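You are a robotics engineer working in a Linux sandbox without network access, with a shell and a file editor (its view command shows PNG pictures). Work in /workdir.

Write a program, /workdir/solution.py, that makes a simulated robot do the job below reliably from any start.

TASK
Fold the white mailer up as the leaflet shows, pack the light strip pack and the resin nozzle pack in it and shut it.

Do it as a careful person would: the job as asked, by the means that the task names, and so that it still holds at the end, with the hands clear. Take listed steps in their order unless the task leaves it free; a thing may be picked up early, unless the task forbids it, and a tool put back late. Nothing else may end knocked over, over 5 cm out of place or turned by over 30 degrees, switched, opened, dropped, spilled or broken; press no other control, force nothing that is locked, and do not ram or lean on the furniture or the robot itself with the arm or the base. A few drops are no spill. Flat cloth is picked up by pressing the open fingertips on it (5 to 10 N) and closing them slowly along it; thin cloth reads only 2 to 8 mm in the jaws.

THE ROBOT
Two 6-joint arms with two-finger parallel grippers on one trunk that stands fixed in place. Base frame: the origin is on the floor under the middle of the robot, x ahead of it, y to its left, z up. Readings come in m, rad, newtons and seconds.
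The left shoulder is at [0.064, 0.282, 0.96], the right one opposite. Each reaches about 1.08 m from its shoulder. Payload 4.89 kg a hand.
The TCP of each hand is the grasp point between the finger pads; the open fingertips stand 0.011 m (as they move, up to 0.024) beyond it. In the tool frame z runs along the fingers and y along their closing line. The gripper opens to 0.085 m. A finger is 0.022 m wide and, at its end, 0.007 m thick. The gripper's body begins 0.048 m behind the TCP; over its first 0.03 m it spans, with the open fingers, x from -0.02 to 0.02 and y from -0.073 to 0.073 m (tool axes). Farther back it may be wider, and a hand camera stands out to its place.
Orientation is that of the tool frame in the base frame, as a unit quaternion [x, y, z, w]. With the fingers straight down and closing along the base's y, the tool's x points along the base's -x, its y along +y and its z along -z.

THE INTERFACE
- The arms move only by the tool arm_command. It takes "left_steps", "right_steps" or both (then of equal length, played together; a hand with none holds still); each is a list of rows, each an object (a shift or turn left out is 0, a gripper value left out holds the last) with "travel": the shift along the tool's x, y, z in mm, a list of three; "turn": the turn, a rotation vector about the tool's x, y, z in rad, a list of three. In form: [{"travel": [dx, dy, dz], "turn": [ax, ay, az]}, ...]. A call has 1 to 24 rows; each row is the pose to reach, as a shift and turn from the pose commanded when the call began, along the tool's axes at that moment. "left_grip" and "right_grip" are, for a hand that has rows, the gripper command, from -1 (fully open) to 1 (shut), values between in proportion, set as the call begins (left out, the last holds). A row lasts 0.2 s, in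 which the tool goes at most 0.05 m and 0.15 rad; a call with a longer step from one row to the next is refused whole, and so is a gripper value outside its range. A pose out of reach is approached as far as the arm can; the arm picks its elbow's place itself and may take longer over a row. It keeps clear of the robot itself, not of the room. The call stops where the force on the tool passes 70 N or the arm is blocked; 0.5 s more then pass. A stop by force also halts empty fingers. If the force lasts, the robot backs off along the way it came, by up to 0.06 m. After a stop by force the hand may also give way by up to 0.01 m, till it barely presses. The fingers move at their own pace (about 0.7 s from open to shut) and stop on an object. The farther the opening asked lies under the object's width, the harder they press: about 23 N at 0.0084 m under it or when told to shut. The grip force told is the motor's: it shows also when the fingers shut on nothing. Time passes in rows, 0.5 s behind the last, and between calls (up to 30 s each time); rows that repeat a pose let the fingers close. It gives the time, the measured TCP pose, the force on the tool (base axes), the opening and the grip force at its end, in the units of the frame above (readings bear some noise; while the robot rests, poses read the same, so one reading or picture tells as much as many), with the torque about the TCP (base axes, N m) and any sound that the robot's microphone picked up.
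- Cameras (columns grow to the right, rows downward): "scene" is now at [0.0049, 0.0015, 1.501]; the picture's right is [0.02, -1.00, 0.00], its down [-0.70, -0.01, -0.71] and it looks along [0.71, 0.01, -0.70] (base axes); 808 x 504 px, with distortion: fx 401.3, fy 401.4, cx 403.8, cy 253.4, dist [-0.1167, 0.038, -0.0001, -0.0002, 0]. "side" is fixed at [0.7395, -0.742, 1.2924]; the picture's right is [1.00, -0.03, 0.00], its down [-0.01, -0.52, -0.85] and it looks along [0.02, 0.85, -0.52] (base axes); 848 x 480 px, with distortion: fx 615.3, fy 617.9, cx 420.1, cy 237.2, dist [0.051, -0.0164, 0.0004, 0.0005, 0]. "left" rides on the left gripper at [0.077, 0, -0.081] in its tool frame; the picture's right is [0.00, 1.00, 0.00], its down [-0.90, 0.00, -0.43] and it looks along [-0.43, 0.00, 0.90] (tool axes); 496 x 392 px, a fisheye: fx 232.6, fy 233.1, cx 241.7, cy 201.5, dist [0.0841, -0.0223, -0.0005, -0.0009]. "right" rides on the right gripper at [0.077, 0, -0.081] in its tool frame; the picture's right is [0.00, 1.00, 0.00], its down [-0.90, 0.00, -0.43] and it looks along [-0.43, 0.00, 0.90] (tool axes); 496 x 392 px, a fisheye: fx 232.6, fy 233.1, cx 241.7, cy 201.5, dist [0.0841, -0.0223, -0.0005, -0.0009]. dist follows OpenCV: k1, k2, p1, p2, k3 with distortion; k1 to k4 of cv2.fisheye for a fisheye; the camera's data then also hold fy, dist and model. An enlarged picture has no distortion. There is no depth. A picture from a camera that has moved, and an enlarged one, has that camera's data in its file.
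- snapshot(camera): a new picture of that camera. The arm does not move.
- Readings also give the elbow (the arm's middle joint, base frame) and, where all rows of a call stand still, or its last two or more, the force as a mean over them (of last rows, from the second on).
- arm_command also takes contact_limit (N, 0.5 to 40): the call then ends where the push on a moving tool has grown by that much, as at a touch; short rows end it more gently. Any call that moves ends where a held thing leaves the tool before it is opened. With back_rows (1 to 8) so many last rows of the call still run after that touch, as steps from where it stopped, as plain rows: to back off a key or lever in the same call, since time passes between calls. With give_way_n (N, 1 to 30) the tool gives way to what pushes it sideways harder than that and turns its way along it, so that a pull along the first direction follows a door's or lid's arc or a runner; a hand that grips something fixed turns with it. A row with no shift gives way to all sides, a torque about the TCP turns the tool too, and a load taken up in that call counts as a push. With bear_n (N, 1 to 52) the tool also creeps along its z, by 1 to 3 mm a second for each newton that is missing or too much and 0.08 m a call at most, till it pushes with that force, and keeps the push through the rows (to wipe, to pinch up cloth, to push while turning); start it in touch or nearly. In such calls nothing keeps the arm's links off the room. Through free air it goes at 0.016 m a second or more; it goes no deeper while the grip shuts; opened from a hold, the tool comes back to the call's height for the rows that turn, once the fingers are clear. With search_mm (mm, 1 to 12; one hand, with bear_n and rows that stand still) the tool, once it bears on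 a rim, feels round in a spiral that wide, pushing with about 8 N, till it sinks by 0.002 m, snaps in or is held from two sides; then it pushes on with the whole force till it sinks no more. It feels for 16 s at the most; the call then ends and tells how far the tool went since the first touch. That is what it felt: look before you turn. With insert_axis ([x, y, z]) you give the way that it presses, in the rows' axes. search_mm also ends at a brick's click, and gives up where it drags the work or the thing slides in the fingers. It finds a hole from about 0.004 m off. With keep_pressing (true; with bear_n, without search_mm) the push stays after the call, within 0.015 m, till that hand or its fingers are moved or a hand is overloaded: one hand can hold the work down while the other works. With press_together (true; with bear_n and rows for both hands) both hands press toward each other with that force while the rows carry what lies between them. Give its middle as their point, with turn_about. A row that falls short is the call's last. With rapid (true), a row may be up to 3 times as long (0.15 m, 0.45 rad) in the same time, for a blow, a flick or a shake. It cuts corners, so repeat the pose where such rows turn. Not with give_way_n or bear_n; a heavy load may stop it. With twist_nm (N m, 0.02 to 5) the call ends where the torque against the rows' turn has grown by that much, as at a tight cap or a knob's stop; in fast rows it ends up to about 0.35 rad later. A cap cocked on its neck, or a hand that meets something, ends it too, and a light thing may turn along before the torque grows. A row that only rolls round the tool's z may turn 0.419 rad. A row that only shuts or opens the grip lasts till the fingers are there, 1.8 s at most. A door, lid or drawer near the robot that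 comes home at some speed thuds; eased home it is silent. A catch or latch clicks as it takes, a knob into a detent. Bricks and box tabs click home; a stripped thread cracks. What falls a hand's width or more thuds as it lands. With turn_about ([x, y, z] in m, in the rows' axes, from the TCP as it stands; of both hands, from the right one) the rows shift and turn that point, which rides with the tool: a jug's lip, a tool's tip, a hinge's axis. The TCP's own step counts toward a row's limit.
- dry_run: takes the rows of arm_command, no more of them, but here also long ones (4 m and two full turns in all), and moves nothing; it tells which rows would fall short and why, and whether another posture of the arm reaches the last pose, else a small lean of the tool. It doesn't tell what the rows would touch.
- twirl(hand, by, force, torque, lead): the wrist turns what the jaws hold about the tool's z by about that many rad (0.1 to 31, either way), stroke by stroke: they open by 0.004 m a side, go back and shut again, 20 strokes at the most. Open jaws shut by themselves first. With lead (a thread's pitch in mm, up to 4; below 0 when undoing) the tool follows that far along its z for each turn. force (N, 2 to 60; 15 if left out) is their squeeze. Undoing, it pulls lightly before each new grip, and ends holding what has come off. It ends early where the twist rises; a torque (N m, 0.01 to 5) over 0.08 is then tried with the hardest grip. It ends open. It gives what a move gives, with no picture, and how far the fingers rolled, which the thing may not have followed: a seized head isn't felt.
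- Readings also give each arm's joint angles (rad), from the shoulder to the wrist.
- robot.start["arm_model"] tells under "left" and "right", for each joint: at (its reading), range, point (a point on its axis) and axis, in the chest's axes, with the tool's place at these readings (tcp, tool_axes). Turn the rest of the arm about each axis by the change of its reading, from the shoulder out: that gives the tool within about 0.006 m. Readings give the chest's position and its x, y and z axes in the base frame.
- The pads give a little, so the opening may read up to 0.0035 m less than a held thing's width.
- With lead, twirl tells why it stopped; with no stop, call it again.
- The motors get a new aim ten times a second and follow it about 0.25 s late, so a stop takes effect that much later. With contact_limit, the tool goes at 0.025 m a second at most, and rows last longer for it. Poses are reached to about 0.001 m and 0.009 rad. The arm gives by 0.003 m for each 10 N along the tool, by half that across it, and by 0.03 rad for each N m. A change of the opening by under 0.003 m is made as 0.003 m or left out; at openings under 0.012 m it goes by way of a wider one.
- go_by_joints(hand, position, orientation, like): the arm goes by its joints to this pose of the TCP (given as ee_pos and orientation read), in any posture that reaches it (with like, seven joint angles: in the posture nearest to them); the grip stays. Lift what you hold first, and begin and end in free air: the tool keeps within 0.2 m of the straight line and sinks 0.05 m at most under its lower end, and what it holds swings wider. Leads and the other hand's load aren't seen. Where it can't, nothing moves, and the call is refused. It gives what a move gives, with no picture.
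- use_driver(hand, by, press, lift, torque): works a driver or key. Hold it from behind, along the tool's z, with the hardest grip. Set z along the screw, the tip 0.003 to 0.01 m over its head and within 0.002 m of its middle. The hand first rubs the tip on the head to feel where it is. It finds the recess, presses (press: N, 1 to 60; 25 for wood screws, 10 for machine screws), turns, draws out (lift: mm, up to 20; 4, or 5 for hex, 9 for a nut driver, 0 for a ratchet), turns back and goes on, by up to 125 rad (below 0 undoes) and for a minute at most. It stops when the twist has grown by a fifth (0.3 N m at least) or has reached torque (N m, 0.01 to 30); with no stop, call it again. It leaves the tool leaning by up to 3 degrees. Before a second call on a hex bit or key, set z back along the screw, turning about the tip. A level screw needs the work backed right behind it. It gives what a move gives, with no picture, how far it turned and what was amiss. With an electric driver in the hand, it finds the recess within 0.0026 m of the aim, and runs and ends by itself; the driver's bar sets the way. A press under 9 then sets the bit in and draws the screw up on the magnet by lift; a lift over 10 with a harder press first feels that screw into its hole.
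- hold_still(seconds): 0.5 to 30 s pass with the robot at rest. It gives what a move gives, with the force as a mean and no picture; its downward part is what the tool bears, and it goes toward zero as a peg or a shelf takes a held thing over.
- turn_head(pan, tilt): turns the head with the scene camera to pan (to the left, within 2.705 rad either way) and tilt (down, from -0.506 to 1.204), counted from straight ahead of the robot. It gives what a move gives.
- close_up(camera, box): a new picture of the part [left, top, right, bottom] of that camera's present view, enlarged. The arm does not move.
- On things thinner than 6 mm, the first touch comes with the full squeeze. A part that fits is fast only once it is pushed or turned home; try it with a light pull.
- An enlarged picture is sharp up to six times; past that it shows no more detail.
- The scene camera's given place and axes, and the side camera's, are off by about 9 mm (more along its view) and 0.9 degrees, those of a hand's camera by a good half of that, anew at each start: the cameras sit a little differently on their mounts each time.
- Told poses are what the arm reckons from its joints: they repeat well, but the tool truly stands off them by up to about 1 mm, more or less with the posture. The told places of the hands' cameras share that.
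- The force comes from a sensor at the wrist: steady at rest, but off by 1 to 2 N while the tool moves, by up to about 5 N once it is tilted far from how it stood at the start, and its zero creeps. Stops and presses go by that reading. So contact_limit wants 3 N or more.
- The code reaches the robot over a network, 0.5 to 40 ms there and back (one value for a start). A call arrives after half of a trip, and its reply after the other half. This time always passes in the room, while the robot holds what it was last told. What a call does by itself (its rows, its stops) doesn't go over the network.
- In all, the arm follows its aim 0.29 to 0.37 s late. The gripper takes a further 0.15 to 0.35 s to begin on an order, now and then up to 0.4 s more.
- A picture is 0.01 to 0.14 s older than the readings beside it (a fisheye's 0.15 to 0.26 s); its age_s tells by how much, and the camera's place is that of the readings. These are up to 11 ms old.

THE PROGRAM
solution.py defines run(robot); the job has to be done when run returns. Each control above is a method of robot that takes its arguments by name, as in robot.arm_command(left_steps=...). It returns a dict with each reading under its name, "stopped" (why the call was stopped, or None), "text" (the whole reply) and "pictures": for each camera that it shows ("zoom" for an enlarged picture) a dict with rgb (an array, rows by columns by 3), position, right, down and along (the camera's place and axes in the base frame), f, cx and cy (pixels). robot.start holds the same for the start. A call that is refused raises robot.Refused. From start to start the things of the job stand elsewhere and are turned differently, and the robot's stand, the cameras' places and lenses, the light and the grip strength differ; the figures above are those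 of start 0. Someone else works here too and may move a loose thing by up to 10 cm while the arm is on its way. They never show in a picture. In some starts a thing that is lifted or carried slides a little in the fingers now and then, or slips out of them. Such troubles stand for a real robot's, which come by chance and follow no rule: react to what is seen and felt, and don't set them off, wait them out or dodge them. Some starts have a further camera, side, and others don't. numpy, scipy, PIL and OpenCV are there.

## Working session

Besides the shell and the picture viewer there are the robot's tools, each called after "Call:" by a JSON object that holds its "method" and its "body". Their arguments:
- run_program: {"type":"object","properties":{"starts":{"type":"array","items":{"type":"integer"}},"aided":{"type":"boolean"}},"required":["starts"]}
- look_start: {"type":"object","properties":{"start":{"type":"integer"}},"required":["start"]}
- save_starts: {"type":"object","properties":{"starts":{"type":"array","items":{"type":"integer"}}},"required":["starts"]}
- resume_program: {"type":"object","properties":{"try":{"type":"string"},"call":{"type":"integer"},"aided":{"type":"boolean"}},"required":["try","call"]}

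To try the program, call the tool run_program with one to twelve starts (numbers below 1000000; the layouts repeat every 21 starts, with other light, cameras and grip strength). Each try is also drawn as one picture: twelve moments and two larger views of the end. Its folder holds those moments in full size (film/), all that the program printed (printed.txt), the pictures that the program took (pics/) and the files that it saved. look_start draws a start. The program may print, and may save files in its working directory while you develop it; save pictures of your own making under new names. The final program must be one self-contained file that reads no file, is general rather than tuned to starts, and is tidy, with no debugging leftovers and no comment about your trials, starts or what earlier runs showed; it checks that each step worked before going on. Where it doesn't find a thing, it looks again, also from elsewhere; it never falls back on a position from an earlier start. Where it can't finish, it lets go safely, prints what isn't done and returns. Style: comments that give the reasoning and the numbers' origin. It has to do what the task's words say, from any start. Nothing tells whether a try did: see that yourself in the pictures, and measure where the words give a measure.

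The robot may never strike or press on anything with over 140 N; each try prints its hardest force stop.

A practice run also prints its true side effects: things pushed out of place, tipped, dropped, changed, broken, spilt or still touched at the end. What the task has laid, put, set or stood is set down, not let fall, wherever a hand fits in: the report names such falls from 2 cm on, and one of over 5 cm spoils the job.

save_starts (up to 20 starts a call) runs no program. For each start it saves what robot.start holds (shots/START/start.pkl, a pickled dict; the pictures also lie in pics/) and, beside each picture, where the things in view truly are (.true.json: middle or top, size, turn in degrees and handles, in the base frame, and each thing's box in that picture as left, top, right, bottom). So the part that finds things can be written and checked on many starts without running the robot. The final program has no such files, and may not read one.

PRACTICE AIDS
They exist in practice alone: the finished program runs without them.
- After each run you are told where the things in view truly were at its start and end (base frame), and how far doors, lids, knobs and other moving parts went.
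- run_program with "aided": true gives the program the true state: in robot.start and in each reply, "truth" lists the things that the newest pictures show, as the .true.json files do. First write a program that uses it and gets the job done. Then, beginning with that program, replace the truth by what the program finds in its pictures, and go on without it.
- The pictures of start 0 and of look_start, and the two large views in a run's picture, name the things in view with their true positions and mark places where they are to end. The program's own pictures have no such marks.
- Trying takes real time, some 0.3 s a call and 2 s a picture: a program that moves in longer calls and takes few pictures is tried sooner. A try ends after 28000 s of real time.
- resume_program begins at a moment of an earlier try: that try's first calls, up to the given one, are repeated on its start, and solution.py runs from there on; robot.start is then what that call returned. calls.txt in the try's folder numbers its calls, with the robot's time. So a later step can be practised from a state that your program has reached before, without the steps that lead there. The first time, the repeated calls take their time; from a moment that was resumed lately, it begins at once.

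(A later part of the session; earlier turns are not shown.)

View /tmp/s.png

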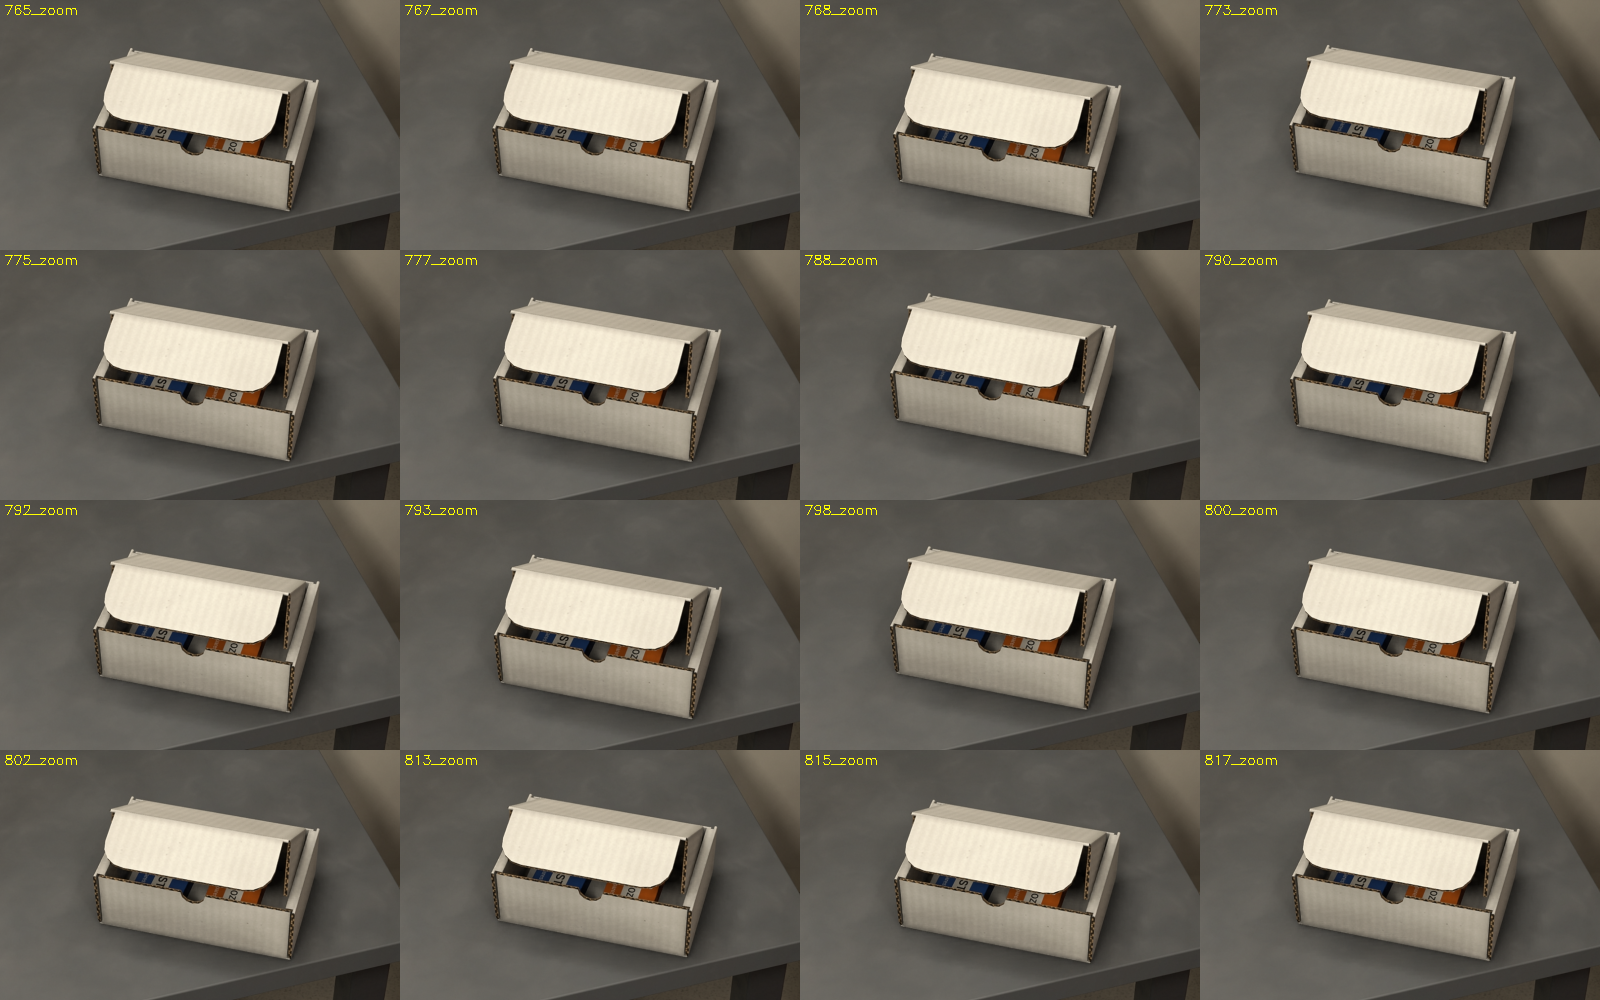

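```bash
cd /workdir && wc -l src/* solution.py && cmp solution.py /tmp/sol099.py && echo same && cat src/d_job*
```

```text
   292 src/a_core.py
   499 src/b_vision.py
   611 src/c_bench.py
   589 src/d_job.py
  1961 solution.py
  3952 total
same


# ------------------------------------------------------------------------------------------------
# The ways of the fingertips. Places follow from the mailer's shape above: the end walls stand at
# v = -54 and 54, the ears hinge at u = 84.8, the side walls at 88.2, the rim is 60.6 high, and the
# upright lid's tuck flap hinges at 164.9. The hands lean so that linkage and camera clear the card,
# the table's edge and the other hand.

LID_HINGE = np.array([0, 54, 60.6])
ENDS = {"back": 1, "front": -1}
LOW = attitude(out=30, back=-35)

# Where there is a choice, the later holds lean farther, for an arm that is short of reach or of room.
BACK_HOLD = Hold((40, 90, CARD), attitude(out=10, spin=90), 24)
FLAP_HOLDS = (Hold((182, 12, CARD), attitude(out=5, spin=90), 50), Hold((182, 12, CARD), attitude(out=28, spin=90), 50),
              Hold((181, -5, CARD), turn(Z, 35) @ attitude(back=-25), 40))
FLOOR_HOLDS = Hold((46, -3, CARD), attitude(out=11, spin=90), 24), Hold((12, 22, CARD), attitude(back=-25), 40)
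WALL_HOLD = Hold((91, -3, 62), attitude(out=32, spin=90), 70)
TUCK_HOLDS = (Hold((20, 54, 183), attitude(back=-5, spin=90), 0),
              Hold((40, 54, 183), attitude(out=25, back=-5, spin=90), 0))
# Leaning 38 degrees, the palm meets the 62 mm high wall before the fingertips meet the base.
LOCK_HOLD = Hold((84.7, 18, 8), attitude(back=-38), 12)
EAR_TIPS = Hold((86, 8, 22), attitude(back=-33), 0)
# The hand's lean (out, back) under the flat side flap, and at the upright one.
FLAP_LEANS = ((30, -35), (30, -35)), ((-10, -35), (20, -25))
# In the box, the hand leans 15 degrees to clear the lid.
IN_BOX = attitude(back=-15)
WHOLE_BOX = list(product((-80, 80), (-46, 46), [0]))


def under_edge(u, edge, axes=LOW):
    """Two poses that bring the shut fingers under card that overhangs the table up to v = edge."""
    return [touching(np.array([u, edge + v, -24]), Z, axes) for v in (-20, 12)]


def under_base(angle):
    """Under the flat front wall, with the base turned up about the back wall's crease."""
    c, s = cos_sin(angle)
    return touching(np.array([35, 54 - 152 * c, 1.4 + 152 * s]), s * V + c * Z, LOW)


def on_front(angle):
    c, s = cos_sin(angle)
    return touching(np.array([35, -54 - 45 * c, 1.4 + 45 * s]), s * V + c * Z,
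                    attitude(out=30, back=np.interp(angle, (30, 130), (-35, -15))))


def on_back(angle, u=50):
    """The fingers start under the lid's far end, where the gap is widest, and slide down toward the wall."""
    c, s = cos_sin(angle)
    radius = np.interp(angle, (45, 85, 130), (180, 145, 70))
    return touching(np.array([u, 54 + radius * c, 1.4 + radius * s]), -s * V + c * Z,
                    attitude(out=np.interp(angle, (110, 145), (58, 35)),
                             back=np.interp(angle, (30, 70, 100), (-10, 22, 10))))


def on_ear(end, angle):
    c, s = cos_sin(angle)
    radius = np.interp(angle, (70, 110), (42, 36))
    if end < 0:
        axes = attitude(out=np.interp(angle, (0, 90, 140), (15, 25, 20)),
                        back=np.interp(angle, (0, 90, 140), (-15, -5, 5)))
    else:
        axes = attitude(out=np.interp(angle, (40, 90, 140), (45, 32, 20)),
                        back=np.interp(angle, (0, 40, 90, 140), (12, 8, -7, -17)))
    point, axes = touching(np.array([84.8 + radius * c, end * (54 - radius * s), 10]), -s * U - end * c * V, axes)
    # A push high up would fold the wall instead of the ear: the fingertip runs 3 mm over the card.
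    lowest = (point + axes @ [0, 0, tip_depth(0)] + fingertip(0) @ axes.T)[:, 2].min()
    return point + Z * (CARD + 3.2 - lowest), axes


def under_flap(lean, angle):
    """Under the part of the side flap that overhangs the table."""
    c, s = cos_sin(angle)
    (out, last_out), (back, last_back) = zip(*lean)
    axes = attitude(np.interp(angle, (20, 93), (out, last_out)), np.interp(angle, (50, 93), (back, last_back)))
    point = np.array([88.2 + 90 * c, np.interp(angle, (20, 60), (-38, -25)), 1.4 + 90 * s])
    return touching(point, -s * U + c * Z, axes)


def on_flap(angle):
    """The inboard finger of the open hand rolls the flap up and over; the other comes to stand outside it.

    `angle` counts on from the outer wall's 90 degrees through both top creases. The way runs 1.5 mm
    outside the true one, because a wall that is pushed past upright folds the ears in.
    """
    outer, roll = min(angle, 90), max(angle - 90, 0)
    place = np.array([89.7, 10, 1.4])
    for length, slope in ((58.9, outer), (7, outer + roll / 2),
                          (np.interp(roll, (0, 90, 120, 135), (36, 30, 35, 44)), outer + roll)):
        c, s = cos_sin(slope)
        place = place + length * np.array([c, 0, s])
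    out = np.interp(angle, (40, 90, 135, 180, 210, 225), (55, 50, 40, 25, 15, 8))
    return touching(place, -s * U + c * Z, attitude(out=out, back=-38), 40)


def inside_lid(angle):
    """On the lid's inner face, `angle` up from lying flat behind the box."""
    c, s = cos_sin(angle)
    return touching(LID_HINGE + [50, 85 * c, 85 * s], s * V - c * Z, attitude(out=25, back=-25))


def on_wing(angle):
    c, s = cos_sin(angle)
    axes = turn(Z, np.interp(angle, (0, 90, 150), (15, -15, -45))) @ attitude(out=65)
    return touching(np.array([77.1 + 36 * c, 54 - 36 * s, 118]), -s * U - c * V, axes)


def on_lid(pose, angle):
    """A pose written for the upright lid, carried along as the lid closes by `angle`."""
    swing = turn(U, angle)
    return LID_HINGE + swing @ (pose[0] - LID_HINGE), swing @ pose[1]


def tuck_bent(top, angle):
    """The pinching hand tips forward about the crease; the lid leans back 20 degrees to keep the wrist clear."""
    swing = turn(U, angle)
    return on_lid(tips_at((20, 54, 164.9) + swing @ (18 * Z), swing @ TUCK_HOLDS[0].axes), -20 * angle / top)


def on_tuck(lid, tuck, lean, radius=34):
    """The front finger of the hand, open by 34 mm, on the tuck flap's outer face."""
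    c, s = cos_sin(lid + tuck)
    hinge = LID_HINGE + turn(U, lid) @ (104.3 * Z)
    return touching(hinge + radius * np.array([0, -s, c]), np.array([0, -c, -s]), attitude(back=lean, spin=90), 34)


def astride(lid):
    """One fingertip on the tuck flap and one on the lid: the corner between them cannot open.

    Held at 114 degrees, the flap passes inside the front wall.
    """
    point, axes = on_tuck(lid, 114, min(0, 38 - lid), 30)
    outside, along_tuck = turn(U, lid) @ V, turn(U, lid + 114) @ Z
    rear = point + axes @ [0, -17, tip_depth(34)]
    gap = (rear - LID_HINGE) @ outside - CARD / 2
    return point - along_tuck * gap / (along_tuck @ outside), axes


def on_top(angle, lean):
    """The rear finger on the lid, 73 mm from its hinge, and the front one 34 mm nearer the edge."""
    rear = LID_HINGE + turn(U, angle) @ [0, CARD / 2, 73.4]
    return tips_at(rear, attitude(back=lean, spin=90), 34, -17)


# ------------------------------------------------------------------------------------------------
# The job

# A crease of this card springs back by about 60 degrees from the farthest that it was bent (by
# half, if that was less than 120), and by less when it is held there for ten seconds.
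SPRING_BACK = 60


class Job(Bench):
    def __init__(self, robot):
        super().__init__(robot)
        self.clicks_before = {}

    def fold(self, crease, bend, top, least, limit):
        """Bends a crease to `top` degrees, and on toward `limit` if it then rests at under `least`."""
        for _ in range(3):
            if self.folds[crease] >= least:
                return
            self.expect({crease: max(top - SPRING_BACK, top / 2)})
            bend(top)
            self.look()
            top = min(top + least + 4 - self.folds[crease], limit)
        if self.folds[crease] < least - 5:
            raise Trouble(f"the {crease} does not stay folded")

    def reach_under(self, side, poses):
        self.travel(side, poses[0], 0, height=110)
        self.go(side, poses[1], step=15)

    # ---- leaflet, picture 1: the blank lies flat, the lid away from the robot

    def lay_out(self):
        self.park(*HAND)
        if self.table is None:
            self.find_blank()
            from_above = self.calibrate()
            self.table = Table(self.eyes.shot("scene"), from_above, self.box)
            self.draw_from_under_duster()
        self.end_wall_station()
        # The folding happens here and near here, so this is where the cameras have to be exact.
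        self.calibrate()

    # ---- picture 2: front and back wall

    def end_wall_station(self):
        """Brings the front wall over the table's edge. Tells which hand folds the back wall, and the other's hold."""
        under, back = under_edge(35, -113), [on_back(16, 120), *map(on_back, (16, 45, 70, 100, 150))]
        choices = list(product((self.lead, -self.lead), FLAP_HOLDS))
        ways = [[Stage(-side, under + [under_base(40), under_base(75)], BACK_HOLD),
                 Stage(-side, under + [on_front(70), on_front(150), held(hold)], BASE_HOLD),
                 Stage(side, back, hold)] for side, hold in choices]
        self.survey()
        return choices[self.station(ways, skew=2.6 if self.folds["front"] < 75 else None)]

    def end_walls(self):
        side, hold = self.end_wall_station()
        if self.folds["back"] < 22 and self.folds["front"] < 20:
            self.crease_back(-side)
        if self.folds["back"] < 60:
            self.press_base(side, 28)
            self.fold("front", partial(self.front_wall, -side), 146, 80, 153)
            self.hold(-side, hold, 30)
            self.let_go(side, (0, 0, 60), (100, 0, 100))
        else:
            self.hold(-side, hold, 30)
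        self.look()
        # Past 151 degrees the lid would strike the front wall.
        self.fold("back", partial(self.back_wall, side), 145, 80, 151)
        self.let_go(-side, (30, 0, 100))

    def crease_back(self, side):
        """No finger gets under the lid while it lies flat. So the back wall is held down and the overhanging
        front is lifted by 75 degrees: laid down again, the blank keeps its lid 30 degrees up."""
        self.hold(-side, BACK_HOLD, 20)
        self.reach_under(side, under_edge(35, -113))
        self.expect({"back": 31})
        self.go(side, *map(under_base, np.linspace(0, 75, 12)), step=12, still=5)
        self.log('base up', side)  #dev
        self.go(side, *map(under_base, np.linspace(75, 20, 6)), step=20)
        self.go(side, self.here(side, (0, -45, 0)))
        self.go(side, self.here(side, (120, 0, 60)))
        self.let_go(-side, (0, 0, 140))

    def front_wall(self, side, top):
        self.reach_under(side, under_edge(35, -113))
        self.go(side, *map(on_front, np.linspace(0, 130, 14)), step=8, still=2)
        self.overbend(side, on_front, -1, top)
        self.go(side, self.here(side, (20, -30, 30)), self.here(side, (150, -30, 100)))

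    def back_wall(self, side, top):
        self.travel(side, on_back(16, 120), 0)
        self.go(side, on_back(16), step=20)
        self.go(side, *map(on_back, np.linspace(16, 130, 20)), step=12, still=2)
        self.overbend(side, on_back, 1, top)
        self.go(side, self.here(side, (130, 0, 20)))

    def overbend(self, side, push, end, top):
        """Bends a wall on from 130 degrees until the fingertip, as measured, holds it at `top`.

        From 130 degrees on the ears meet the flaps and push back, and the arm gives under that load.
        """
        asked = 130
        for _ in range(5):
            point, axes = self.box.local_pose(self.hands.pose(side), side)
            corners = point + axes @ [0, 0, tip_depth(0)] + fingertip(0) @ axes.T
            outward, up = end * corners[:, 1] - 54, corners[:, 2] - 1.4
            reached = np.degrees(np.arctan2(up, outward) + 1.4 / np.hypot(up, outward)).max()
            if reached > top - 0.7 or np.linalg.norm(self.hands.force(side)) > 30:
                break
            way = np.linspace(asked, asked + (top - reached) * 1.2, 4)
            self.go(side, *map(push, way[1:]), step=3, still=3)
            asked = way[-1]
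        self.log('over %.1f %.1f' % (asked, reached), side)  #dev
        self.hands.wait(12)
        self.go(side, *map(push, np.linspace(asked, 70, 14)), step=15)

    # ---- picture 3: the four ears

    def ear(self, side, end):
        def bend(top):
            # Overbending the wall leaves its ears up to 25 degrees bent back; the fingers come down behind that.
            self.swing(side, push, -48, top, (50, 0, 30), 130)
            self.hands.wait(5)
            self.go(side, *map(push, np.linspace(top, 60, 8)), step=8)
            self.go(side, self.here(side, (60, 0, 50)))

        push = partial(on_ear, ENDS[end])
        poses = [shifted(push(-48), (50, 0, 95)), shifted(push(-48), (50, 0, 30)), *map(push, (-48, 45, 150))]
        self.hold(-side, FLAP_HOLDS[self.station([[Stage(side, poses, hold)] for hold in FLAP_HOLDS])], 30)
        # From 65 degrees on, the rising side wall pushes an ear the rest of the way.
        self.fold(f"{HAND[side]} {end} ear", bend, 150, 65, 165)
        self.let_go(-side, (30, 0, 100))

    def swing(self, side, push, start, top, offset, height):
        """Comes in by way of `offset`, and takes a small flap round from behind `start` degrees to `top`."""
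        self.travel(side, shifted(push(start), offset), 0, height)
        self.go(side, push(start), step=20)
        self.go(side, *map(push, np.linspace(start, 90, 10)), step=6)
        self.go(side, *map(push, np.linspace(90, top, 6)), step=5, still=3)

    # ---- pictures 4 and 5: the side walls go up, roll in over the ears and lock in the base

    def locked(self, side):
        """The tabs cannot be seen in their slots, but they click as they go home."""
        return self.hands.clicks > self.clicks_before.get(side, np.inf)

    def raise_side(self, side):
        """At 43 degrees there is room for the open hand between the flap and the table."""
        def lift(top):
            push = partial(under_flap, lean)
            self.reach_under(side, under_edge(178, -50, push(0)[1]))
            self.go(side, *map(push, np.linspace(0, 50, 6)), step=10)
            self.go(side, *map(push, np.linspace(50, top, 6)), step=6, still=10)
            self.log('side up', side)  #dev
            self.go(side, *map(push, np.linspace(top, 33, 6)), step=15)
            self.go(side, self.here(side, (40, -50, 0)))

        choices = list(zip(FLAP_LEANS, FLOOR_HOLDS)) + list(product(FLAP_LEANS, [WALL_HOLD] * self.locked(-side)))
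        ways = [[Stage(side, [*under_edge(178, -50, attitude(*lean[0])), under_flap(lean, 60), under_flap(lean, 96),
                              shifted(under_flap(lean, 33), (40, -50, 0))], hold)] for lean, hold in choices]
        # The finger goes under the flap at u = 178, where each degree of skew takes 3 mm of the overhang.
        lean, hold = choices[self.station(ways, skew=1.5)]
        self.hold(-side, hold, 24)
        self.fold(f"{HAND[side]} wall", lift, 93, 43, 100)
        self.let_go(-side, (0, 0, 60), (130, -20, 110))

    def side_wall(self, side):
        wall, top, inner, *ears = (f"{HAND[side]} {name}" for name in ("wall", "top", "inner", "front ear", "back ear"))
        if not self.locked(side):
            self.survey()
            if self.folds[wall] < 38:
                self.raise_side(side)
            holds = [FLOOR_HOLDS[0]] + [WALL_HOLD] * self.locked(-side)
            roll = [shifted(on_flap(39), (30, 0, 15)), *map(on_flap, (39, 90, 135, 180, 225)), held(LOCK_HOLD)]
            helping = Stage(-side, [held(EAR_TIPS), inside_lid(108), inside_lid(53)], LOCK_HOLD)
            ways = [[Stage(side, roll, hold), helping] for hold in holds]
            self.hold(-side, holds[self.station(ways, carried=[85 * U, -85 * U])], 24)
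            self.expect(dict.fromkeys((wall, top, inner), 50))
            self.unsure.update(ENDS)
            self.roll_side(side)
            self.lock(side)
        if self.locked(side):
            self.folds.update(dict.fromkeys((top, inner, *ears), 90))
            self.unsure -= {top, inner}
            self.expect({wall: 90, "front": 88, "back": 86})
            self.survey()
        if not self.locked(side) or self.folds[wall] < 80:
            raise Trouble(f"the {wall} has not locked")

    def roll_side(self, side):
        self.travel(side, shifted(on_flap(39), (30, 0, 15)), 40, height=170)
        self.go(side, on_flap(39), step=20)
        # The free flap pushes back with 10 N at most.
        caught = self.go(side, *map(on_flap, np.r_[39:90:5j, 90:225:13j]), step=7, still=2, contact_limit=16)
        self.fine('rolled', side)  #dev
        if caught:
            raise Trouble("the flap does not roll over the ears")

    def lock(self, side):
        """The jaws draw the inner wall upright, and the palm presses the top strip till the tabs click."""
        self.clicks_before[side] = self.hands.clicks
        axes = LOCK_HOLD.axes
        # The inner finger keeps its place behind the card while the hand moves to the wall's middle, u = 84.7.
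        self.go(side, tips_at((69.6, 18, 20), axes, 40), step=4, still=2)
        self.go(side, tips_at((79, 18, 19), axes, 22), opening=22, step=3, still=2)
        self.go(side, held(LOCK_HOLD, 14), opening=12, step=3, still=4)
        self.go(side, self.here(side, (0, 0, -15)), step=2, contact_limit=6)
        self.fine('touch', side)  #dev
        self.clamp(side)
        self.bear(side, 25, still=14, keep_pressing=True)
        self.fine('bear', side)  #dev
        self.let_go(-side, (0, 0, 60), (130, -20, 110))
        if not self.locked(side) and not self.locked(-side):
            self.square_walls(-side)
        for force in (32, 40, 46):
            if not self.locked(side):
                self.bear(side, 5, opening=13, still=8)
                self.clamp(side)
                self.bear(side, force, still=20, keep_pressing=True)
                self.fine('bear', side)  #dev
            if not self.locked(side):
                # Tabs that were drawn too far spring back across their slots.
                self.bear(side, force, opening=13, still=20, keep_pressing=True)
                self.fine('open', side)  #dev
        if self.locked(side) and self.folds["lid"] > -5:
            self.lid_back(-side)
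        self.unclamp(side)

    def clamp(self, side):
        """The tabs stand over their slots once the jaws read under 10 mm. A harder grip would only brake the press."""
        asked = 8.7
        for _ in range(4):
            self.go(side, opening=asked, still=7)
            if self.locked(side) or self.hands.opening(side) < 10:
                return
            asked -= self.hands.opening(side) - 9.2

    def square_walls(self, side):
        """End walls that lean outward lift their ears' tips, and these keep the top strip from going down.
        The free hand pinches the two tips on its own side and brings them down: that squares both walls."""
        self.travel(side, tips_at(EAR_TIPS.point + 3 * U, EAR_TIPS.axes, 36), 36, height=130)
        self.go(side, held(EAR_TIPS), opening=0, step=2, still=5)
        self.go(side, self.here(side, (0, 0, -17)), step=1, contact_limit=12)
        self.fine('ears down', -side)  #dev
        self.unclamp(side)
        self.fine('ears off', -side)  #dev

    def unclamp(self, side):
        self.open_jaws(side, 36)
        self.let_go(side)
        point = np.r_[self.here(side)[0][:2], 130]
        self.go(side, (point, IN_BOX), (point + [110, 0, 20], IN_BOX), step=25)

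    def lid_back(self, side):
        """Bends the lid till it rests 10 degrees back, clear of the other flap and of the hands over the box."""
        self.travel(side, inside_lid(108), 0, height=170)
        self.expect({"lid": -10})
        self.go(side, *map(inside_lid, np.linspace(108, 53, 7)), step=10, still=10)
        self.log('lid back', side)  #dev
        self.go(side, inside_lid(85), inside_lid(108), shifted(inside_lid(108), (120, -30, 20)))

    # ---- the packs go in side by side

    def packed(self, name):
        """Whether the head sees the pack's colour through the box's mouth; a pack inside fills a tenth of it."""
        mouth = self.box.point([(-76, -50, 61), (76, -50, 61), (76, 50, 61), (-76, 50, 61)])
        camera = self.eyes.zoom(mouth)
        inside = np.zeros(camera.picture["rgb"].shape[:2], "u1")
        cv2.fillConvexPoly(inside, camera.project(mouth).astype("i4"), 1)
        share = (coloured(camera, name, self.eyes.greys["scene"]) & inside).sum() / inside.sum()
        note('  share', name, round(share, 3))  #dev
        return share > 0.04

    def pack_in(self, name):
        side = self.lead
        # The packs lie on the table's right part: they come in over the box's right wall. The left hand has its
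        # forearm on the box's side, and passes the lid farther off.
        lane = 235 if side == RIGHT else 315
        stops = [tips_at((side * u, -8, z), IN_BOX, 48) for u, z in ((lane, 34), (175, 34), (175, 88))]
        self.station([[Stage(side, stops + [tips_at((u, 5, 9), IN_BOX) for u in (-24, 19)], None)]],
                     carried=WHOLE_BOX + [(lane, -8, 0)])
        if not self.packed(name):
            second = any(self.packed(other) for other in PACKS if other != name)
            if second:
                self.nudge()
            self.pick(name, self.find_pack(name))
            point, axes = self.here(side)
            # Low over the table, so that a slip does no harm: round the lid's wing, and up only beside the wall.
            self.carry((np.array([side * max(side * point[0], lane), *point[1:]]), axes), *stops[:2])
            self.pack_under_hand(name, self.box.origin[2] + 25)  #dev
            self.look()
            # The linkage is 122 mm wide at the rim's height, the mouth 160: the hand has 20 mm to either side.
            u = -20 if second else 19
            self.carry(self.here(side, (0, 0, 54)), tips_at((u, -8, 88), IN_BOX, 48), tips_at((u, 3, 84), IN_BOX, 48))
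            self.feel_to(side, tips_at((u, 5, 42), IN_BOX, 48), 6)
            self.set_down()
            self.pack_under_hand(name, self.box.origin[2] + CARD)  #dev
            self.go(side, tips_at((235, -8, 110), IN_BOX))
            self.survey()
            if not self.packed(name):
                raise Trouble(f"the {name} is not in the box")
        self.loose.pop(name, None)

    def nudge(self):
        """The open hand fits only into the middle of the box, so the first pack is pushed aside.

        It ends at u = 70, short of where the lid's wing comes down.
        """
        side = self.lead
        self.approach(side, tips_at((-24, -5, 80), IN_BOX), 0, 120)
        if not self.go(side, tips_at((-24, 5, 32), IN_BOX), tips_at((-24, 5, 9), IN_BOX), step=4, contact_limit=5):
            self.go(side, tips_at((10, 5, 9), IN_BOX), step=4, still=2, contact_limit=8)
        self.go(side, self.here(side, (-4, 0, 3)), self.here(side, (-4, 0, 80)), step=15)
        self.go(side, tips_at((235, -8, 110), IN_BOX))
        self.park(side)

    # ---- picture 6: the lid's wings and its tuck flap

    def hold_tuck(self, side, hold):
        """Pinches the tuck flap, stands the lid upright and presses it on the back wall: that holds lid and box."""
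        lid = self.folds["back"] + self.folds["lid"] - 90
        way = [(on_lid(held(hold), angle)[0], hold.axes) for angle in np.linspace(lid, 0, 4)]
        self.approach(side, shifted(way[0], (0, 6, 45)), 70, way[0][0][2] + 45)
        self.feel_to(side, way[0], 6)
        self.pinch(side, "tuck flap")
        self.expect({"lid": -2, "tuck": 4})
        self.go(side, *way, step=8)
        self.bear(side, 12, still=6, keep_pressing=True)
        self.look()

    def wings(self, side):
        def bend(top):
            self.swing(side, on_wing, -40, top, (60, 10, 20), 170)
            self.hands.wait(10)
            self.go(side, *map(on_wing, np.linspace(top, 65, 8)), step=8)
            self.go(side, self.here(side, (70, -10, 20)))

        ways = [[Stage(side, [*map(on_wing, range(-40, 161, 40))], hold)] for hold in TUCK_HOLDS]
        self.hold_tuck(-side, TUCK_HOLDS[self.station(ways)])
        # A wing that rests at under 80 degrees would come down on the side wall.
        self.fold(f"{HAND[side]} wing", bend, 152, 80, 165)
        self.open_jaws(-side, 50)
        self.let_go(-side, (0, 0, 25), (170, -60, 35))
        self.expect({"lid": -5, "tuck": 0})

    def bend_tuck(self, side, top):
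        pose = partial(tuck_bent, top)
        self.hold_tuck(side, TUCK_HOLDS[0])
        self.hands.aim[side] = self.hands.pose(side)
        self.expect({"lid": -9, "tuck": top / 2})
        self.go(side, *map(pose, np.linspace(0, top, 12)), step=15)
        self.log('tuck bent', side)  #dev
        self.hands.wait(10)
        self.go(side, *map(pose, np.linspace(top, top - 55, 6)), step=15)
        self.open_jaws(side, 24)
        point, axes = self.here(side)
        self.go(side, (point - 50 * axes[:, 2], axes), step=15)
        self.go(side, self.here(side, (150, 0, 20)))

    # ---- picture 7: shut

    def close(self):
        side = self.lead
        if self.folds["lid"] < 45:
            poses = [(on_lid(held(TUCK_HOLDS[0]), -15)[0], TUCK_HOLDS[0].axes), tuck_bent(100, 50), tuck_bent(100, 100),
                     on_tuck(-8, 15, -8), *map(astride, (8, 38, 68)), on_top(93, 5)]
            sides = side, -side
            side = sides[self.station([[Stage(side, poses, WALL_HOLD)] for side in sides], carried=WHOLE_BOX)]
            self.hold(-side, WALL_HOLD, 25, height=130)
            # Half a right angle is enough for a fingertip to take the tuck flap from above.
            self.fold("tuck", partial(self.bend_tuck, side), 102, 35, 108)
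            self.tuck_in(side)
            self.let_go(-side, (50, 0, 60))
        else:
            self.look()
            self.travel(side, on_top(50, 0), 34)
            self.go(side, on_top(72, 0), on_top(86, 5), step=5)
        # The lid comes to lie on the ears and the front wall at 92 degrees. Held there, its crease sets.
        self.go(side, on_top(93, 5), step=2, contact_limit=15, still=2)
        self.log('lid home', side)  #dev
        self.hands.wait(10)
        self.go(side, self.here(side, (0, 0, 25)), step=5)
        self.go(side, self.here(side, (0, 0, 80)))
        self.park(*HAND)
        self.hands.wait(10)
        self.look()
        if not self.lid_is_down():
            raise Trouble("the lid is not shut")

    def tuck_in(self, side):
        way = [on_tuck(*row) for row in np.linspace((-8, 15, -8), (8, 114, 0), 10)]
        self.travel(side, way[0], 34, height=240)
        self.expect({"lid": 0, "tuck": 55})
        self.go(side, *way, step=6)
        self.go(side, *map(astride, np.linspace(8, 68, 13)), step=6, still=2)
        self.log('lid 68', side)  #dev
        # At 68 degrees the flap's edge is 10 mm below the rim. The front finger lifts off, the rear one goes on.
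        self.go(side, *[on_top(*pair) for pair in np.linspace((68, -30), (72, 0), 5)], step=5, still=2)
        self.go(side, *[on_top(*pair) for pair in np.linspace((72, 0), (86, 5), 4)], step=5, still=2)
        self.folds.update({"lid": 90, "tuck": 90})
        self.unsure.clear()

    def lid_is_down(self):
        """A lid that stands 4 degrees open shows the shaded tuck flap where its own front strip should be."""
        strips = self.box.point([[(u, v, 62) for u in range(-60, 61, 10)] for v in (0, -45)])
        camera = self.eyes.zoom(np.vstack(strips))
        middle, front = np.median(camera.whiteness(camera.project(strips)), axis=1)
        note('  lid', middle, front)  #dev
        return front > 0.88 * middle and not any(map(self.packed, PACKS))

    def steps(self):
        def both(name, step, first):
            return [(name.format(HAND[side]), partial(step, side)) for side in (first, -first)]

        return [("lay the blank at the table's edge", self.lay_out),
                ("fold the front and back walls", self.end_walls),
                *[(f"fold the {HAND[side]} {end} ear", partial(self.ear, side, end)) for side in HAND for end in ENDS],
                *both("fold and lock the {} wall", self.side_wall, -self.lead),
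                *[(f"pack the {name}", partial(self.pack_in, name)) for name in PACKS],
                *both("fold the lid's {} wing", self.wings, RIGHT),
                ("shut the lid", self.close)]


def run(robot):
    """Each step begins by looking and skips what is done, so after a trouble it is simply tried again."""
    job = Job(robot)
    steps, troubles = job.steps(), 0
    steps = job.resumed(steps)  #dev
    while steps:
        name, step = steps[0]
        try:
            job.begins(name)  #dev
            step()
            steps, troubles = steps[1:], 0
        except (Trouble, robot.Refused, ValueError, IndexError, cv2.error) as trouble:
            # The last three come of a picture in which there is nothing to measure.
            troubles += 1
            print(f"While trying to {name}: {trouble}.")
            job.troubled()  #dev
            job.withdraw()
            if troubles > 3 or isinstance(trouble, Impasse):
                print("Not done:", "; ".join(name for name, _ in steps))
                return
    print("The mailer is folded, packed and shut.")
```

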